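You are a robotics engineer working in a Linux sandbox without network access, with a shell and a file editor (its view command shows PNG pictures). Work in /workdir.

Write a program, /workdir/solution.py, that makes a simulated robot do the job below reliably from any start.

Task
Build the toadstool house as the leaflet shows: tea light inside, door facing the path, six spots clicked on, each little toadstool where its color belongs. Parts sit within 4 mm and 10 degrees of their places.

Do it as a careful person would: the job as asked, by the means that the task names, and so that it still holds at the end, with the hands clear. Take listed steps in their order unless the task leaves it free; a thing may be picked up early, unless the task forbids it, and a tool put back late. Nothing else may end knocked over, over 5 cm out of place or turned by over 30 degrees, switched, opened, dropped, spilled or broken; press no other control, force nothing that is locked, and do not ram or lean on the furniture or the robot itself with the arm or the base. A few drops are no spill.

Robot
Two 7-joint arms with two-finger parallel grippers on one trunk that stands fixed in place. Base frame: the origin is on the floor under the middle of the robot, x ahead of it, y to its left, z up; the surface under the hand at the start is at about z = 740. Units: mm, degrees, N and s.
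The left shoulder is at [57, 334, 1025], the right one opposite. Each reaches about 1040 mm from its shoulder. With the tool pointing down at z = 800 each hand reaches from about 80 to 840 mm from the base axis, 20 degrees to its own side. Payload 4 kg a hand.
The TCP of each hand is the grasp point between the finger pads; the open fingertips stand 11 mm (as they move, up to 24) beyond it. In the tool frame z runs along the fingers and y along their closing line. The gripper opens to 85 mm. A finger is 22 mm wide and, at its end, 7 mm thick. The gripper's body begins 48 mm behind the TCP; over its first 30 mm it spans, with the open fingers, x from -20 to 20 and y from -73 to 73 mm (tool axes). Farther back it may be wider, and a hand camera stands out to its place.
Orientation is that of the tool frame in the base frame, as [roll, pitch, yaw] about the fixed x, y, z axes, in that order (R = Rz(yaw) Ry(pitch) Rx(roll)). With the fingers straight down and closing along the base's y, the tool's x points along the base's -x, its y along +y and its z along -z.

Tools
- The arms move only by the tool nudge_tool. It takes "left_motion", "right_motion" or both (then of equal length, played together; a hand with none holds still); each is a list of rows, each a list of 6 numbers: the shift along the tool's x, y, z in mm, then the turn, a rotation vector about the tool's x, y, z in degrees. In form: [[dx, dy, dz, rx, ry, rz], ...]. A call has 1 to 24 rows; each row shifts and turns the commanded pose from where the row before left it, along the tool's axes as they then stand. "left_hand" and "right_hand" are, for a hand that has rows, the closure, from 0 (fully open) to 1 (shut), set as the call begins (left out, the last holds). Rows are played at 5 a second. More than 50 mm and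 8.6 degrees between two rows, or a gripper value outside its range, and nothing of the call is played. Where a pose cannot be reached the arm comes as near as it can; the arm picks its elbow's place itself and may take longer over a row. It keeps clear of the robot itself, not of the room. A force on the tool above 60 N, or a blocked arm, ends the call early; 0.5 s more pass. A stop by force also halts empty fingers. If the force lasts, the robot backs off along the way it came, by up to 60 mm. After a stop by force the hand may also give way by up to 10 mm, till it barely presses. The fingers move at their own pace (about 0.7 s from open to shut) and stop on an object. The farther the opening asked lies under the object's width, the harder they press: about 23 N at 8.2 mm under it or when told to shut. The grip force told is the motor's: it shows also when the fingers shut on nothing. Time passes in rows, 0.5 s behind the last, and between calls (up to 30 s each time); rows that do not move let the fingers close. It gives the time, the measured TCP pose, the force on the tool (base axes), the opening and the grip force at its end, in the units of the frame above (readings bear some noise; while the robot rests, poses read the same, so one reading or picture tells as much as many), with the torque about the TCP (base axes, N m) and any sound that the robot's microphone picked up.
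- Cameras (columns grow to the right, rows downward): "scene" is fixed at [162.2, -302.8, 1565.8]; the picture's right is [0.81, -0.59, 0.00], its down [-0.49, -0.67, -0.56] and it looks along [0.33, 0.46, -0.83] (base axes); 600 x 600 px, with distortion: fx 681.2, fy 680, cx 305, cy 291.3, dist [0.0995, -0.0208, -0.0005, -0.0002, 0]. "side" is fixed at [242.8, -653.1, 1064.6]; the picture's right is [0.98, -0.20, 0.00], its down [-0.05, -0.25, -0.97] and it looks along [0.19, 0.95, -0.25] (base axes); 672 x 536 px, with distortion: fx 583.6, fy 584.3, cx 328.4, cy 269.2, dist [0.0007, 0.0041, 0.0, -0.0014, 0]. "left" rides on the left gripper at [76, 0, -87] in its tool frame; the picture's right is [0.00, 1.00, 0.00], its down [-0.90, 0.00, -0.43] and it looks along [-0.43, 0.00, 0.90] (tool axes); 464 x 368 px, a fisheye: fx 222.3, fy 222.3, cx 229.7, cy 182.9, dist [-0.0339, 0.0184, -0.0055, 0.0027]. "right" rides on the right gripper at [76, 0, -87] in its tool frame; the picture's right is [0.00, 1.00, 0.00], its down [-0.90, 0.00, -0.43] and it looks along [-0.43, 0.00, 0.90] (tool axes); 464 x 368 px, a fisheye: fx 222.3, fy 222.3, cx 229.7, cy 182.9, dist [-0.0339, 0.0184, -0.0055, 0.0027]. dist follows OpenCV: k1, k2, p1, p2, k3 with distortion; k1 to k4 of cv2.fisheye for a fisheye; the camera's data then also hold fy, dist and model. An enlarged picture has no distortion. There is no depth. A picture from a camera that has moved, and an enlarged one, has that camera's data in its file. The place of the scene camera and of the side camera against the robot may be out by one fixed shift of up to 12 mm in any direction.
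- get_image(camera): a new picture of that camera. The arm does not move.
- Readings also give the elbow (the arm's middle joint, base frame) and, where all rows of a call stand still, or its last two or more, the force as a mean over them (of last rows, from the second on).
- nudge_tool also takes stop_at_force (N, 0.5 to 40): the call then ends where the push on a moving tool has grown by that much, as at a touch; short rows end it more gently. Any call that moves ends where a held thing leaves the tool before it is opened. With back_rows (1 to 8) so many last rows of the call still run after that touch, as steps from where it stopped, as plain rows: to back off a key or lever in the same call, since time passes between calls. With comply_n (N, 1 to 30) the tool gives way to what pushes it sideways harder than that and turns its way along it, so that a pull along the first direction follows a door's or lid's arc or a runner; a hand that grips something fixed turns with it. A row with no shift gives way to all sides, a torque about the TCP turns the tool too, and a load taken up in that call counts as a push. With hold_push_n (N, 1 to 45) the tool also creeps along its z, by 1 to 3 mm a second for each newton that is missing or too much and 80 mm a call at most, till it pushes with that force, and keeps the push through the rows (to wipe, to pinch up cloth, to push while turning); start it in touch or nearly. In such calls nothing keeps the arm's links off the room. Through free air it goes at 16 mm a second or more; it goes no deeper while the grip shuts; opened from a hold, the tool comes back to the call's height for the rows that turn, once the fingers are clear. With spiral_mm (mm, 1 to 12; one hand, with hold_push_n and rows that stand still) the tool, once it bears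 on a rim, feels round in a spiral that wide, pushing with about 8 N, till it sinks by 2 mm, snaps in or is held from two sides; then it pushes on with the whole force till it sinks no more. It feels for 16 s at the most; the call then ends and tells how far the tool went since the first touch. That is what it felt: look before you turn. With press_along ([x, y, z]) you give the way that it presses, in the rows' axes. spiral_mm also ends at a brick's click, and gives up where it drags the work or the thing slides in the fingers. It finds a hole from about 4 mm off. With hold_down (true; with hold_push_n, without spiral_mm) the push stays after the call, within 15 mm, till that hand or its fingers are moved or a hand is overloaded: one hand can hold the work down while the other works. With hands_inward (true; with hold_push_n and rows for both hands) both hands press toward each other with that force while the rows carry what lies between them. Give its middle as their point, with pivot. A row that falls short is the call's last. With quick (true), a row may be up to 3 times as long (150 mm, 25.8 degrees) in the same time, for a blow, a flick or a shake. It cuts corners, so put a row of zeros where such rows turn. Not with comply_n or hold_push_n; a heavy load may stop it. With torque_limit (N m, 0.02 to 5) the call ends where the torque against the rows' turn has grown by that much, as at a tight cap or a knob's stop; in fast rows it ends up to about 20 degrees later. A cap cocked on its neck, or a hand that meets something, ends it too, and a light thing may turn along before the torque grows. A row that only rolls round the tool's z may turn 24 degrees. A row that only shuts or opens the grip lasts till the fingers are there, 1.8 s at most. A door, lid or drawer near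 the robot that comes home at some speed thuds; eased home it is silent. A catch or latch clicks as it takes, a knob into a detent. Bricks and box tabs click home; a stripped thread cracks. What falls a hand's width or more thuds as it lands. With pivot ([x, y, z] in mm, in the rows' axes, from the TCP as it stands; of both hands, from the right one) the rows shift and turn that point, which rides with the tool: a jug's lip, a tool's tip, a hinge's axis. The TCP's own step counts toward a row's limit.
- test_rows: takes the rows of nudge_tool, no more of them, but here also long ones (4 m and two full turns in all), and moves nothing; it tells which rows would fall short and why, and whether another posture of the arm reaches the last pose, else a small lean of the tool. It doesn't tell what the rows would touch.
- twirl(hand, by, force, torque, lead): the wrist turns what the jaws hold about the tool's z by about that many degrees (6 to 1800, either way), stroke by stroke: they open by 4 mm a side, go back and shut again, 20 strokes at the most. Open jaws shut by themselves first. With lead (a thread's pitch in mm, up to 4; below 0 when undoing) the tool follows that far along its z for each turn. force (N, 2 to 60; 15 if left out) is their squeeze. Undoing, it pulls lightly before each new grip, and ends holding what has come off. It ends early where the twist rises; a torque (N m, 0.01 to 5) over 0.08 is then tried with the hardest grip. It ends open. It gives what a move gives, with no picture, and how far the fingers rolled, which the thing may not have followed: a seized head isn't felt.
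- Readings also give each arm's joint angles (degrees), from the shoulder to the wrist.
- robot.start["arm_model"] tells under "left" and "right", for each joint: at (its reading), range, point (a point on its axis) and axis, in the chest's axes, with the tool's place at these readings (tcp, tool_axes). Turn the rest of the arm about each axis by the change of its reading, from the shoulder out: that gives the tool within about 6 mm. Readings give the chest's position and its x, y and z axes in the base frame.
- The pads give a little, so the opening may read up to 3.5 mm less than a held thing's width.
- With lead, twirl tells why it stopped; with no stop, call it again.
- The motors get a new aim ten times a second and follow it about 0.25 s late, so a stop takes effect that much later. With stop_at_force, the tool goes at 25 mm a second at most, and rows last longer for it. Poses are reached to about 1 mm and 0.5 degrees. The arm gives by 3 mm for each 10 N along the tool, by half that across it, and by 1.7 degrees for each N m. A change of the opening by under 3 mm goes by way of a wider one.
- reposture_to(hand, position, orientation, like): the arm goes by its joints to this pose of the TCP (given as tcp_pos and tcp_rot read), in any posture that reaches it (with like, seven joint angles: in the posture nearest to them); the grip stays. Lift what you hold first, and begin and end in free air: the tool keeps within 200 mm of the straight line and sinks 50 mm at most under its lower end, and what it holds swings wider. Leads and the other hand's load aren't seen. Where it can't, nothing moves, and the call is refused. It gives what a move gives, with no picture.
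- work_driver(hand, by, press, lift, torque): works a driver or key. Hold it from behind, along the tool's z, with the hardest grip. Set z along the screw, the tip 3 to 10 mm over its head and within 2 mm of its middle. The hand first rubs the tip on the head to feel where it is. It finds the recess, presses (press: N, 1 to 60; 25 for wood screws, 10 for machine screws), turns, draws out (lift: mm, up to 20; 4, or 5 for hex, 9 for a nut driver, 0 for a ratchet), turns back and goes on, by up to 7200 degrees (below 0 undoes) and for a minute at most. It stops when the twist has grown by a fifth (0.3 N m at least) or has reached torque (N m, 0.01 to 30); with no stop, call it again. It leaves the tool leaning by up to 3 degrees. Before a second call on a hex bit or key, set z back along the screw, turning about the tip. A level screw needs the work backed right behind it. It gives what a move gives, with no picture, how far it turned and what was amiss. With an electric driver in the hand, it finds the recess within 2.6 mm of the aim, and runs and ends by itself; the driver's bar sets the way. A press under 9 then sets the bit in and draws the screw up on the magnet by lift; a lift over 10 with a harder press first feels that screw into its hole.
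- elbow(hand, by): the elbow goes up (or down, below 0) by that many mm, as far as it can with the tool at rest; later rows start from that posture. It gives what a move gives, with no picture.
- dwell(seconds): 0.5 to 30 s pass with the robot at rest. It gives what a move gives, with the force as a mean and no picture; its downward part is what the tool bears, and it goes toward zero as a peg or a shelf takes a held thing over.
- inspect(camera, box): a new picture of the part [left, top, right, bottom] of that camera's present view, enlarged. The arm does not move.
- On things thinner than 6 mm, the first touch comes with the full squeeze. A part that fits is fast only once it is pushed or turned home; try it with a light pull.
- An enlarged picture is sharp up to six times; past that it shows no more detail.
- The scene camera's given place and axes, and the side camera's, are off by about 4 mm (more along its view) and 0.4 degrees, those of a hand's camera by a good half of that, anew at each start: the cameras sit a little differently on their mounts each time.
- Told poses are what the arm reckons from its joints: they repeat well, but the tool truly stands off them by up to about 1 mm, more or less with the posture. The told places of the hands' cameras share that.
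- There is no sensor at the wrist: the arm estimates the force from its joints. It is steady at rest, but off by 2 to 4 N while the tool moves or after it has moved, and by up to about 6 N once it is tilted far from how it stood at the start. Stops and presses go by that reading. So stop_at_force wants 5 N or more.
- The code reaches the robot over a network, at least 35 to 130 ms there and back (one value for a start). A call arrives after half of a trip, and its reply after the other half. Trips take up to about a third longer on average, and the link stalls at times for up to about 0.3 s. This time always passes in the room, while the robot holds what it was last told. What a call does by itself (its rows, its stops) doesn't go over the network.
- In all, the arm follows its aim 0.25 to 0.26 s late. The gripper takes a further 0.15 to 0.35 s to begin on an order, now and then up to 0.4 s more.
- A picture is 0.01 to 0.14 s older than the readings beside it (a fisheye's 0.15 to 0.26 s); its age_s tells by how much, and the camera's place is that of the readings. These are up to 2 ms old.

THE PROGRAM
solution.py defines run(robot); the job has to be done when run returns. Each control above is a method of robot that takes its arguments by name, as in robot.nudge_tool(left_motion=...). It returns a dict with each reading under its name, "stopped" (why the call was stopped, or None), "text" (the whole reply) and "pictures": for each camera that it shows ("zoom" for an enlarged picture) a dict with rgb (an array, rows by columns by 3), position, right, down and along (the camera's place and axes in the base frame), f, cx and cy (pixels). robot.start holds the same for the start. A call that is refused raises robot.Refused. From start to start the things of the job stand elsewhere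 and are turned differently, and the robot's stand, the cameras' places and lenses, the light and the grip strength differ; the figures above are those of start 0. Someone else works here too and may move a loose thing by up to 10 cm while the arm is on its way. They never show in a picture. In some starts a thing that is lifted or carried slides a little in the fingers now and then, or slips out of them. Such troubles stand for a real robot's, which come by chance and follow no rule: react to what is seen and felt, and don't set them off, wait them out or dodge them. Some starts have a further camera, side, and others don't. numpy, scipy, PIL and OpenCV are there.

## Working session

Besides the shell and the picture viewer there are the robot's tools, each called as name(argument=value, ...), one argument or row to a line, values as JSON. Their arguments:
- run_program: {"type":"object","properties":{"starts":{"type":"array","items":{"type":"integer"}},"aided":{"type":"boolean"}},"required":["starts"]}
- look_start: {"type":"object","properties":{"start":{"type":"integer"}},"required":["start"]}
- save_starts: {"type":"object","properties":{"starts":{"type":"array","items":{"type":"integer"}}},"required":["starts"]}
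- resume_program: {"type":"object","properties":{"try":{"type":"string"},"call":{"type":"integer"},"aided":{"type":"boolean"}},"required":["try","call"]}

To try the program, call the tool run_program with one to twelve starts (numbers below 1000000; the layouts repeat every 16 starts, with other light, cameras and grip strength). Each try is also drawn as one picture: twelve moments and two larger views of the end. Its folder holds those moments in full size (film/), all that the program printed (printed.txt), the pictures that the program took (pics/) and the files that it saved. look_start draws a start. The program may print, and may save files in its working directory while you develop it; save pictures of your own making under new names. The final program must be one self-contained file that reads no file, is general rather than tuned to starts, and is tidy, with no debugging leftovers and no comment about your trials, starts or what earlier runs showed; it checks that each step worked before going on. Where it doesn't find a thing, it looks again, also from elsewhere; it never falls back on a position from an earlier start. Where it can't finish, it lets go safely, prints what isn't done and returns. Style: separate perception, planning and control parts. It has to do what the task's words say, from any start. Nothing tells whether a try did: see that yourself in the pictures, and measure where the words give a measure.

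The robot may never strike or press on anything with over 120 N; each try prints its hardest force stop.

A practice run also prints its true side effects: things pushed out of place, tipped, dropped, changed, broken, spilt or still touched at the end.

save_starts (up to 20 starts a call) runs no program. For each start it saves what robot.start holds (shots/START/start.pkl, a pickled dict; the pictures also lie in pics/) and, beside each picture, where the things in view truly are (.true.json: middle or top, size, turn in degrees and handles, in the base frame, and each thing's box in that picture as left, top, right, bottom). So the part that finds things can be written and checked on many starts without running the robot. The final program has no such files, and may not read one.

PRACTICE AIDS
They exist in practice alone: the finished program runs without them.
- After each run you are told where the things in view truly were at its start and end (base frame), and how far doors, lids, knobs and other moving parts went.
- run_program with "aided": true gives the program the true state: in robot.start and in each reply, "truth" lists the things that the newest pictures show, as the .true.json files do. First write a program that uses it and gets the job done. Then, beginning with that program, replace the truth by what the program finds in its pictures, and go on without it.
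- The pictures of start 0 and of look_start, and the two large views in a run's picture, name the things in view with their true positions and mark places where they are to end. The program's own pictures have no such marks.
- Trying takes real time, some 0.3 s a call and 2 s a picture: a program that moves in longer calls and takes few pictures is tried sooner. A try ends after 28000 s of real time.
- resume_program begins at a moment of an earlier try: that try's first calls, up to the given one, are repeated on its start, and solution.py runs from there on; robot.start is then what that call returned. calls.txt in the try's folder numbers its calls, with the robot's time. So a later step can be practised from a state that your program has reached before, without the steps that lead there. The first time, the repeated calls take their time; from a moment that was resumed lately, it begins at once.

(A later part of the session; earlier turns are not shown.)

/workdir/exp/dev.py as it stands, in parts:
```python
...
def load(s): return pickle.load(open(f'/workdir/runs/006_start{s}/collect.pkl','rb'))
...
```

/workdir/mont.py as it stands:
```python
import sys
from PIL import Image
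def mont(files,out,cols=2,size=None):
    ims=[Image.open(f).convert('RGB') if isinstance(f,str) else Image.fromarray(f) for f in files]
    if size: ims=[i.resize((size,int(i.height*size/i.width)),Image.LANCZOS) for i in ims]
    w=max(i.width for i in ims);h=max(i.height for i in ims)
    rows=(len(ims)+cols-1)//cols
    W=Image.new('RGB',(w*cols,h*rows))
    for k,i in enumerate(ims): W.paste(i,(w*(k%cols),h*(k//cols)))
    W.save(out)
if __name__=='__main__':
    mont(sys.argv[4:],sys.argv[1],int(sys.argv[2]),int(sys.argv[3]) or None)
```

```bash
cd /workdir && cat exp/core0.py exp/survey.py exp/calib.py exp/dev.py exp/plantest.py; ls runs runs/*0 | head -60
```

```text
import numpy as np, cv2
from scipy.spatial.transform import Rotation
UP=np.array([0.,0,1])
def unit(v): v=np.asarray(v,float); return v/max(np.linalg.norm(v),1e-12)
def rotv(v): return Rotation.from_rotvec(np.radians(v)).as_matrix()
def pose(R=None,p=(0,0,0)):
    T=np.eye(4)
    if R is not None: T[:3,:3]=R
    T[:3,3]=p; return T
def inv(T): return pose(T[:3,:3].T,-T[:3,:3].T@T[:3,3])
def apply(T,P): return np.asarray(P,float)@T[:3,:3].T+T[:3,3]
DOWN=np.diag([1.,-1,-1])
def orient(head,lean=(0,0)): return rotv([lean[0],lean[1],0])@rotv([0,0,head])@DOWN
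def split(R):
    z=R[:,2]; ax=np.cross(-UP,z); lean=unit(ax)*np.degrees(np.arctan2(np.linalg.norm(ax),-z[2]))
    x=rotv(-lean)@R[:,0]; return np.degrees(np.arctan2(x[1],x[0])),lean[:2]
def wrap(a): return (a+180)%360-180
class Arm:
    def __init__(s,robot,side,state):
        s.robot,s.side,s.state=robot,side,state
        s.sh=np.array([57,334 if side=='left' else -334,1025.]); s.sign=-1 if side=='left' else 1
        s.pic=robot.start['pictures'][side]
        s.mount=inv(s.T)@campose(s.pic)
    @property
    def T(s): return pose(Rotation.from_euler('xyz',s.state[s.side+'_tcp_rot'],degrees=True).as_matrix(),s.state[s.side+'_tcp_pos'])
    def get(s,k): return s.state[s.side+'_'+k]
    def roll(s,T):
        z=T[:3,2]; W=T[:3,3]-309.5*z; v=W-s.sh; d=min(np.linalg.norm(v),734); v=unit(v)
        a=(421**2-314**2+d*d)/(2*d); E=s.sh+a*v+np.sqrt(max(421**2-a*a,0))*unit(UP-v*v[2]); f=unit(W-E)
        o=unit(f-z*(f@z)); return np.degrees(np.arctan2(-np.cross(o,T[:3,0])@z,o@T[:3,0]))
    def path(s,T0,T1,mm=40,deg=8,k=0):
        h0,l0=split(T0[:3,:3]);h1,l1=split(T1[:3,:3]); dh=wrap(h1-h0)+360*k
        n=max(1,int(np.ceil(max(np.linalg.norm(T1[:3,3]-T0[:3,3])/mm,np.hypot(dh,1.2*np.linalg.norm(l1-l0))/deg))))
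        return [pose(orient(h0+dh*t,l0+(l1-l0)*t),T0[:3,3]+(T1[:3,3]-T0[:3,3])*t) for t in np.linspace(0,1,n+1)]
    def move(s,T1,grip=None,mm=40,deg=8,**kw):
        j7=s.sign*s.get('joint angles')[6]; best=None
        for k in (0,-1,1):
            P=s.path(s.T,T1,mm,deg,k); r=np.degrees(np.unwrap(np.radians([s.roll(T) for T in P])))
            r+=360*round((j7-r[0])/360)
            if best is None or abs(r[-1])<best[0]: best=(abs(r[-1]),P)
        P=best[1]; rows=[]
        for A,B in zip(P,P[1:]):
            D=inv(A)@B; rows.append([*D[:3,3],*Rotation.from_matrix(D[:3,:3]).as_rotvec(degrees=True)])
        for i in range(0,len(rows),24):
            r=s.rows(rows[i:i+24],grip,**kw)
            if r['stopped']: break
        return r
    def rows(s,rows,grip=None,**kw):
        a={s.side+'_motion':[[float(x) for x in q] for q in rows]}
        if grip is not None: a[s.side+'_hand']=float(grip)
        r=s.robot.nudge_tool(**a,**kw); s.state.update(r); return r
    def zoom(s,point,radius):
        C=s.T@s.mount; p=apply(inv(C),point); d=np.linalg.norm(p); th=np.arccos(p[2]/d)
        k=s.pic['dist']; td=th*(1+k[0]*th**2+k[1]*th**4+k[2]*th**6+k[3]*th**8)
        uv=unit(p[:2])*td*s.pic['f']+[s.pic['cx'],s.pic['cy']]; h=max(30,s.pic['f']*np.arctan(radius/d))
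        H,W=s.pic['rgb'].shape[:2]
        box=[max(0,uv[0]-h),max(0,uv[1]-h),min(W,uv[0]+h),min(H,uv[1]+h)]
        return s.robot.inspect(camera=s.side,box=[int(round(b)) for b in box])['pictures']['zoom']
def campose(p):
    R=np.c_[p['right'],p['down'],p['along']]; u,_,v=np.linalg.svd(R); return pose(u@v,p['position'])
def tip(w): return 11+np.sqrt(57.5**2-(w/2-5.7)**2)-44
import pickle
def run(robot):
    st=dict(robot.start); L=Arm(robot,'left',st); R=Arm(robot,'right',st); data=[]
    def shot(A,name,p,rad):
        z=A.zoom(p,rad); data.append(dict(name=name,side=A.side,pic=z,T=A.T,width=A.get('width'),q=A.get('joint angles'),mount=A.mount,target=p))
    def view(A,p,grip=None):
        for lean in (0,10,20,30):
            az=np.arctan2(p[1]-A.sh[1],p[0]-A.sh[0]); Rm=orient(0,np.array([np.sin(az),-np.cos(az)])*lean)
            ang=12; d=np.array([-np.sin(np.radians(ang)),0,np.cos(np.radians(ang))])*315
            T=pose(Rm,np.array(p)-Rm@(A.mount[:3,3]+d))
            if np.linalg.norm(T[:3,3]-309.5*T[:3,2]-A.sh)<715: break
        r=A.move(T,grip)
        if r['stopped'] or 'out of reach' in r['text']: print(A.side,p,lean,r['stopped'],'REACH')
    for A,ys in ((R,(-270,-120,30)),(L,(180,330,480))):
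        for k,y in enumerate(ys if A is R else ys[::-1]):
            for j,x in enumerate((370,560,750)[::1 if k%2==0 else -1]):
                view(A,[x,y,745]); shot(A,'survey',[x,y,745],135)
                if k==0 and j==0:
                    for w in (0.3,0.7,0):
                        A.rows([[0]*6]*4,w); shot(A,'pads',apply(A.T,[0,0,5]),52 if w<0.2 else 42 if w<.5 else 28)
        A.move(pose(orient(0),[330,A.sh[1]*1.6,1050]))
    pickle.dump(data,open('collect.pkl','wb'))
import pickle
def run(robot):
    st=dict(robot.start); L=Arm(robot,'left',st); R=Arm(robot,'right',st); data=[]
    B=BASES[[k for k in BASES if abs(np.array(BASES[k][3])-np.array([t['centre'] for t in st['truth'] if t['name']=='garden base'][0])).max()<3][0]]
    c=np.array([B[0],B[1],752.])
    def shot(A,name,p,rad):
        z=A.zoom(p,rad); data.append(dict(name=name,side=A.side,pic=z,T=A.T,width=A.get('width'),q=A.get('joint angles'),mount=A.mount,target=p,base=B))
    def view(A,p,head,lean):
        Rm=orient(head,lean); ang=22; d=np.array([-np.sin(np.radians(ang)),0,np.cos(np.radians(ang))])*245
        T=pose(Rm,np.array(p)-Rm@(A.mount[:3,3]+d))
        if np.linalg.norm(T[:3,3]-309.5*T[:3,2]-A.sh)>720 or abs(A.roll(T))>160: return False
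        r=A.move(T); A.rows([[0]*6]*2)
        if r['stopped'] or 'out of reach' in r['text']: print(A.side,head,lean,r['stopped'],'REACH')
        return True
    L.move(pose(orient(0),[330,534,1050]))
    for A in (R,L):
        A.move(pose(orient(0),[600,-150 if A is R else 250,900]))
        for w in (0.35,0.7,0):
            A.rows([[0]*6]*5,w); shot(A,'pads',apply(A.T,[0,0,5]),52 if w<0.2 else 40 if w<.5 else 28)
        az=np.degrees(np.arctan2(c[1]-A.sh[1],c[0]-A.sh[0])); o=np.array([np.sin(np.radians(az)),-np.cos(np.radians(az))]); t=np.array([-o[1],o[0]])
        for head,lean in ((-140,5*o),(-70,5*o+20*t),(0,5*o),(0,32*o),(70,5*o-20*t),(140,5*o),(140,30*o)):
            if view(A,c,az+head,lean): shot(A,'base',c,125)
        A.move(pose(orient(0),[450,A.sh[1]*.6,1000])); A.move(pose(orient(0),[330,A.sh[1]*1.6,1050]))
    pickle.dump(data,open('collect.pkl','wb'))
import sys,pickle,glob,json,time; sys.path.insert(0,'/workdir')
for _f in sorted(glob.glob('/workdir/src/[a-z]_*.py')): exec(compile(open(_f).read(),_f,'exec'))
from mont import mont
np.set_printoptions(precision=2,suppress=True,linewidth=170)
def overlay(view,bodies,sc=2):
    im=cv2.resize(view.rgb,None,fx=sc,fy=sc,interpolation=cv2.INTER_CUBIC)
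    for k,(shape,frame) in enumerate(bodies):
        P=edge_samples(view,shape,frame,bodies[:k]+bodies[k+1:],1500)[0]
        for p in view.project(apply(frame,P)): cv2.circle(im,tuple(np.round(((p+.5)*sc-.5)*8).astype(int)),5,(0,255,255),-1,cv2.LINE_AA,3)
    return im
def truth(s):
    out={}
    for f in glob.glob(f'/workdir/shots/{s%16}/pics/*.true.json'):
        for t in json.load(open(f))['things']: out[(t['name'],tuple(t['centre']))]=t
    return list(out.values())
NAMES={'garden base':BASE,'battery tea light':TEA_LIGHT,'house wall':WALL,'door panel':DOOR,'window panel':WINDOW,'toadstool roof':ROOF,'chimney':CHIMNEY}
def kind_of(t):
    n=t['name']
    if n in NAMES: return NAMES[n]
    if n=='little toadstool': return TOADSTOOLS[{46:'orange',40:'yellow',36:'purple'}[int(t['size'][2])]]
    if 'spot' in n: return SPOT
    if 'fence' in n: return FENCE
    if 'rack' in n and abs(t['size'][0]-169)<40 and abs(t['size'][1]-201)<10: return RACK
def true_frame(t): return flat_pose(t['centre'][0],t['centre'][1],t['foot_top_z'][0],t['yaw'])
def load(s): return pickle.load(open(f'/workdir/runs/006_start{s}/collect.pkl','rb'))
STARTS=(0,1,5,6,9,10,11,15)
PAL=dict(table=(90,110,90),wood=(200,150,90),grass=(40,160,30),white=(255,255,255),stone=(170,170,200),slate=(60,60,110),beige=(255,220,170),flame=(255,120,200),brown=(110,50,10),blue=(0,80,255),red=(220,0,0),orange=(255,128,0),yellow=(255,255,0),purple=(150,0,220))
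def labels(v):
    e=v.evidence.astype(np.float32); im=np.array([PAL[c] for c in COLOURS],np.uint8)[e.argmax(0)]; im[e.max(0)<0]=0; return im
def compare(W,s):
    out=[]
    for t in truth(s):
        k=kind_of(t); c=np.array(t['centre'])
        m=min(W.of(k),key=lambda h:np.linalg.norm(h.middle-c),default=None)
        if m is None: out.append('MISSING '+k.name); continue
        d=m.middle-c; dy=wrap(yaw_of(m.frame)-t['yaw'],360/k.symmetry) if k.symmetry!=ROUND and t['tilt']<1 else 0
        if np.linalg.norm(d[:2])>3 or abs(dy)>6 or abs(lean_of(m.frame)-t['tilt'])>8: out.append('%s d=%s yaw %.0f lean %.0f/%.0f'%(k.name,d,dy,lean_of(m.frame),t['tilt']))
    return out
def corr(c): return pose(turn(c[3:]),c[:3])
CAL=pickle.load(open('/workdir/exp/cal.pkl','rb'))
def sv(s):
    D=[d for d in load(s) if d['name']=='survey']; V=[]
    for side in ('left','right'):
        E=[d for d in D if d['side']==side]; lens=Lens(E[0]['mount']@corr(CAL[s,side][0]) if (s,side) in CAL else E[0]['mount'])
        W=[View(d['pic'],lens,d['T'],[(hand_shape(85),d['T'])]) for d in E]; lens.learn_table(W); V+=W
    return V
def world_of(s,verbose=False):
    import io,contextlib
    V=sv(s); W=World(740); buf=io.StringIO()
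    with contextlib.redirect_stdout(sys.stdout if verbose else buf):
        for k in (BASE,RACK): W.search(V,k)
        for k,lens in ((BASE,V[0].lens),(RACK,V[-1].lens)):
            th=W.of(k)[0]
            if s not in (0,5,10): th.frame,rms=calibrate(lens,[v for v in V if v.lens is lens and v.inside(v.project(th.middle),-30)],k.shape,th.frame); th.frame[2,3]=740
            th.frame=W.refined([v for v in V if v.lens is lens],th,(1,1),[]).frame
        W.map_clutter(V)
        for k in PARTS:
            t=time.time(); W.search(V,k); print(' %.0fs '%(time.time()-t),end='')
        W.map_clutter(V)
    pickle.dump((W.table,W.clutter,[(t.kind.name,t.frame,t.rest) for t in W.things]),open(f'/tmp/world{s}.pkl','wb'))
    return W
def crop(im,view,p,r,sc=1):
    c=view.project(p)*sc; h=r*view.scale(p)*sc
    M=np.array([[140/h,0,140-c[0]*140/h],[0,140/h,140-c[1]*140/h]]); return cv2.warpAffine(im,M,(280,280),flags=cv2.INTER_LINEAR)
exec(open('/workdir/exp/dev.py').read())
class A:
    def __init__(s,side):
        s.side=side; s.shoulder=np.array([57,334 if side=='left' else -334,1025.]); s.hand=pose(DOWN,[330,s.shoulder[1]*1.6,1050]); s.parked=True; s.refused=[]
arms=[A('left'),A('right')]
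KINDS={k.name:k for k in (BASE,RACK,*PARTS)}
def get(s):
    W=World(740)
    try:
        W.table,W.clutter,T=pickle.load(open(f'/tmp/world{s}.pkl','rb')); assert s in (0,5,10); W.things=[Thing(KINDS[n],f,r) for n,f,r in T]
    except Exception:
        T=truth(s); W.clutter[:22]=-1; W.clutter[:,:65]=58
        for t in T:
            k=kind_of(t); W.things.append(Thing(k,true_frame(t)) if t['tilt']<1 else Thing(k,resting_pose(k,2 if s==6 else 1,t['centre'][:2],740,t['yaw']),2 if s==6 else 1))
        fs=W.of(FENCE)
        if len(fs)==2: W.things.append(Thing(RACK,flat_pose(*np.mean([f.frame[:2,3] for f in fs],0),740,yaw_of(fs[0].frame))@flat_pose(0,-9.7)))
    return W
def desc(p):
    if p is None: return 'NONE'
    a,b=p.start@p.grasp.hand,p.goal@p.grasp.hand
    return '%s%.0f(w%.0f g%.0f t%.0f/%.0f o%.0f)'%(p.arm.side[0].upper(),p.cost,p.grasp.width,p.grasp.cost,angle_between(a[:3,2],-Z),angle_between(b[:3,2],-Z),p.opening-p.grasp.width)
for s in map(int,sys.argv[1:]):
    W=get(s); out=[]; t0=time.time()
    for st in leaflet_steps():
        anchor=W.of(st.onto)[0]; goal=anchor.frame@st.seat
        if not W.loose(st.kind): W.things.append(Thing(st.kind,goal,on=anchor)); continue
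        th=W.loose(st.kind)[0]; o=st.kind.name[:4]+':'
        for n in range(3):
            ob=Obstacles(W,th); p=plan_transfer(arms,ob,st.kind,th.frame,equivalents(st.kind,goal),100); o+=desc(p)
            if p: break
            for rest in range(th.rest+1):
                p=plan_set_down(arms,ob,th,rest,goal[:3,3])
                if p: break
            o+='>'+desc(p)+'>'
            if not p: break
            th.frame,th.rest=p.goal,rest
        th.frame=goal; th.on=anchor; out.append(o)
    print(s,'%.0fs'%(time.time()-t0),' '.join(out),flush=True)
runs:
002_start6
003_start0
004_start0
005_start0
006_start0
006_start1
006_start10
006_start11
006_start15
006_start5
006_start6
006_start9
007_start0
007_start10
007_start12
007_start16
007_start2
007_start5

runs/003_start0:
calls.txt
film
film.png
pics
printed.txt
solution.py

runs/004_start0:
calls.txt
collect.pkl
film
film.png
pics
printed.txt
solution.py

runs/005_start0:
calls.txt
collect.pkl
film
film.png
pics
printed.txt
solution.py

runs/006_start0:
calls.txt
collect.pkl
film
film.png
pics
printed.txt
solution.py

runs/006_start10:
calls.txt
collect.pkl
film
film.png
```

View /workdir/start0/pics/000_scene.png

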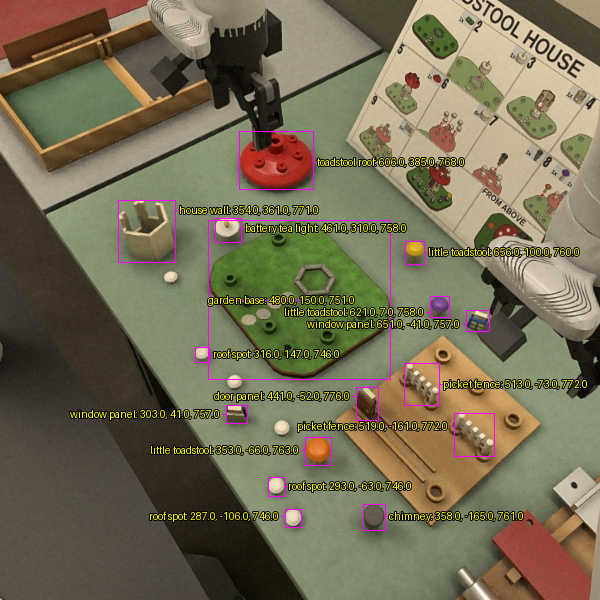

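```bash
cd /workdir && df -h /workdir /tmp | tail -2 && grep -rh "fall short" runs/*/printed.txt | head -3 | cut -c1-700; head -c 1200 runs/005_start0/calls.txt; ls runs/005_start0/pics | head -5; python3 -c "
import pickle
s=pickle.load(open('shots/0/start.pkl','rb')); print(s.keys()); print({k:v for k,v in s['pictures']['left'].items() if k!='rgb'}); print(s['arm_model']['left'])
import scipy,sys; print(scipy.__version__, sys.version)"
```

```text
/dev/vda        252G  2.0G   80G   3% /
/dev/vda        252G  2.0G   80G   3% /
0.3136723041534424 {'stopped': None, 'text': 'left hand would fall short: row 1 (row 1: joint 6, 7 at its end (1 is at the shoulder); short by 1.0 mm and 16.0 degrees; another posture of the arm reaches the last pose)', 'left hand would fall short': 'row 1 (row 1: joint 6, 7 at its end (1 is at the shoulder); short by 1.0 mm and 16.0 degrees; another posture of the arm reaches the last pose)', 'pictures': {}}
{'stopped': None, 'text': 'left hand would fall short: row 1 (row 1: joint 4, 7 at its end (1 is at the shoulder); short by 102.0 mm and 0.0 degrees; no clear posture reaches the last pose from here; it does with the tool turned by [0.0, -30.0, 0.0] degrees about the base axes)', 'left hand would fall short': 'row 1 (row 1: joint 4, 7 at its end (1 is at the shoulder); short by 102.0 mm and 0.0 degrees; no clear posture reaches the last pose from here; it does with the tool turned by [0.0, -30.0, 0.0] degrees about the base axes)', 'pictures': {}}
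{'stopped': None, 'text': 'left hand would fall short: row 1, 2, 3 (row 1: joint 6, 7 at its end (1 is at the shoulder); short by 1.0 mm and 16.0 degrees; another posture of the arm reaches the last pose)', 'left hand would fall short': 'row 1, 2, 3 (row 1: joint 6, 7 at its end (1 is at the shoulder); short by 1.0 mm and 16.0 degrees; another posture of the arm reaches the last pose)', 'pictures': {}}
1 3.0 s nudge_tool
2 6.0 s nudge_tool
3 7.0 s nudge_tool
4 8.7 s nudge_tool
5 9.8 s dwell
6 9.8 s inspect
7 10.6 s nudge_tool
8 11.7 s nudge_tool
9 12.8 s dwell
10 12.8 s inspect
11 13.6 s nudge_tool
12 14.7 s nudge_tool
13 15.8 s dwell
14 15.8 s inspect
15 16.6 s nudge_tool
16 18.5 s nudge_tool
17 19.6 s dwell
18 19.6 s inspect
19 20.5 s nudge_tool
20 25.8 s nudge_tool
21 27.6 s nudge_tool
22 28.6 s dwell
23 28.6 s inspect
24 29.4 s nudge_tool
25 34.9 s nudge_tool
26 37.7 s nudge_tool
27 38.8 s dwell
28 38.8 s inspect
29 38.9 s inspect
30 40.4 s nudge_tool
31 46.5 s nudge_tool
32 47.5 s dwell
33 47.5 s inspect
34 50.3 s nudge_tool
35 50.3 s inspect
36 50.4 s inspect
37 50.5 s inspect
38 50.5 s inspect
39 50.6 s inspect
40 50.6 s inspect
41 50.7 s inspect
42 50.7 s inspect
43 50.8 s inspect
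44 50.9 s inspect
45 50.9 s inspect
46 52.6 s nudge_tool
47 56.0 s nudge_tool
48 57.9 s nudge_tool
49 57.9 s inspect
50 59.1 s nudge_tool
51 60.6 s dwell
52 60.7 s inspect
53 63.8 s nudge_tool
54 63.9 s inspect
55 65.4 s nudge_tool
56 65.4 s inspect
57 66.8 s nudge_tool
58 66.8 s inspect
59 70.2 s nudge_tool
60 71.3 s nudge_tool
61 72.7 s nudge_tool
62 74.4 s nudge_tool
63 75.5 s nudge_tool
64 7000_left.json
000_left.png
000_right.json
000_right.png
000_scene.json
dict_keys(['stopped', 'text', 'clock', 'left_tcp_pos', 'left_tcp_rot', 'left_force', 'left_torque', 'left_width', 'left_grip_force', 'left_joint angles', 'left_elbow', 'right_tcp_pos', 'right_tcp_rot', 'right_force', 'right_torque', 'right_width', 'right_grip_force', 'right_joint angles', 'right_elbow', 'chest position', 'chest axes', 'pictures', 'arm_model'])
{'position': array([ 400.4,  262.4, 1081.9]), 'right': array([ 1.5e-03,  1.0e+00, -9.0e-04]), 'down': array([ 0.9029, -0.001 ,  0.43  ]), 'along': array([ 0.43  , -0.0015, -0.9029]), 'f': 222.3, 'cx': 229.7, 'cy': 182.9, 'fy': 222.3, 'dist': array([-0.0339,  0.0184, -0.0055,  0.0027]), 'model': 'fisheye', 'age_s': 0.174}
{'at': [-33.51, 34.29, -69.47, 92.77, 32.91, 76.26, 139.17], 'range': [[-175.0, 175.0], [-126.0, 126.0], [-175.0, 175.0], [2.0, 145.0], [-175.0, 175.0], [-117.0, 117.0], [-175.0, 175.0]], 'point': [[60.0, 330.0, -128.4], [57.0, 334.5, 0.0], [152.3, 405.2, 173.8], [248.3, 466.1, 351.0], [398.6, 329.1, 304.9], [476.4, 261.7, 279.7], [476.3, 261.6, 112.3]], 'axis': [[0.0, 0.0, -1.0], [-0.5521, 0.8338, 0.0], [0.4698, 0.3111, 0.8262], [0.4514, 0.7196, -0.5276], [0.735, -0.6351, -0.2373], [0.6539, 0.7566, 0.0002], [0.0003, 0.0, -1.0]], 'slides': [False, False, False, False, False, False, False], 'tcp': [476.4, 261.6, -29.8], 'tool_axes': [[-1.0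, 0.0, -0.0003], [0.0, 1.0, 0.0], [0.0003, 0.0, -1.0]]}
1.16.1 3.13.15 (main, Aug  5 2026, 12:25:43) [GCC 15.3.0]
```

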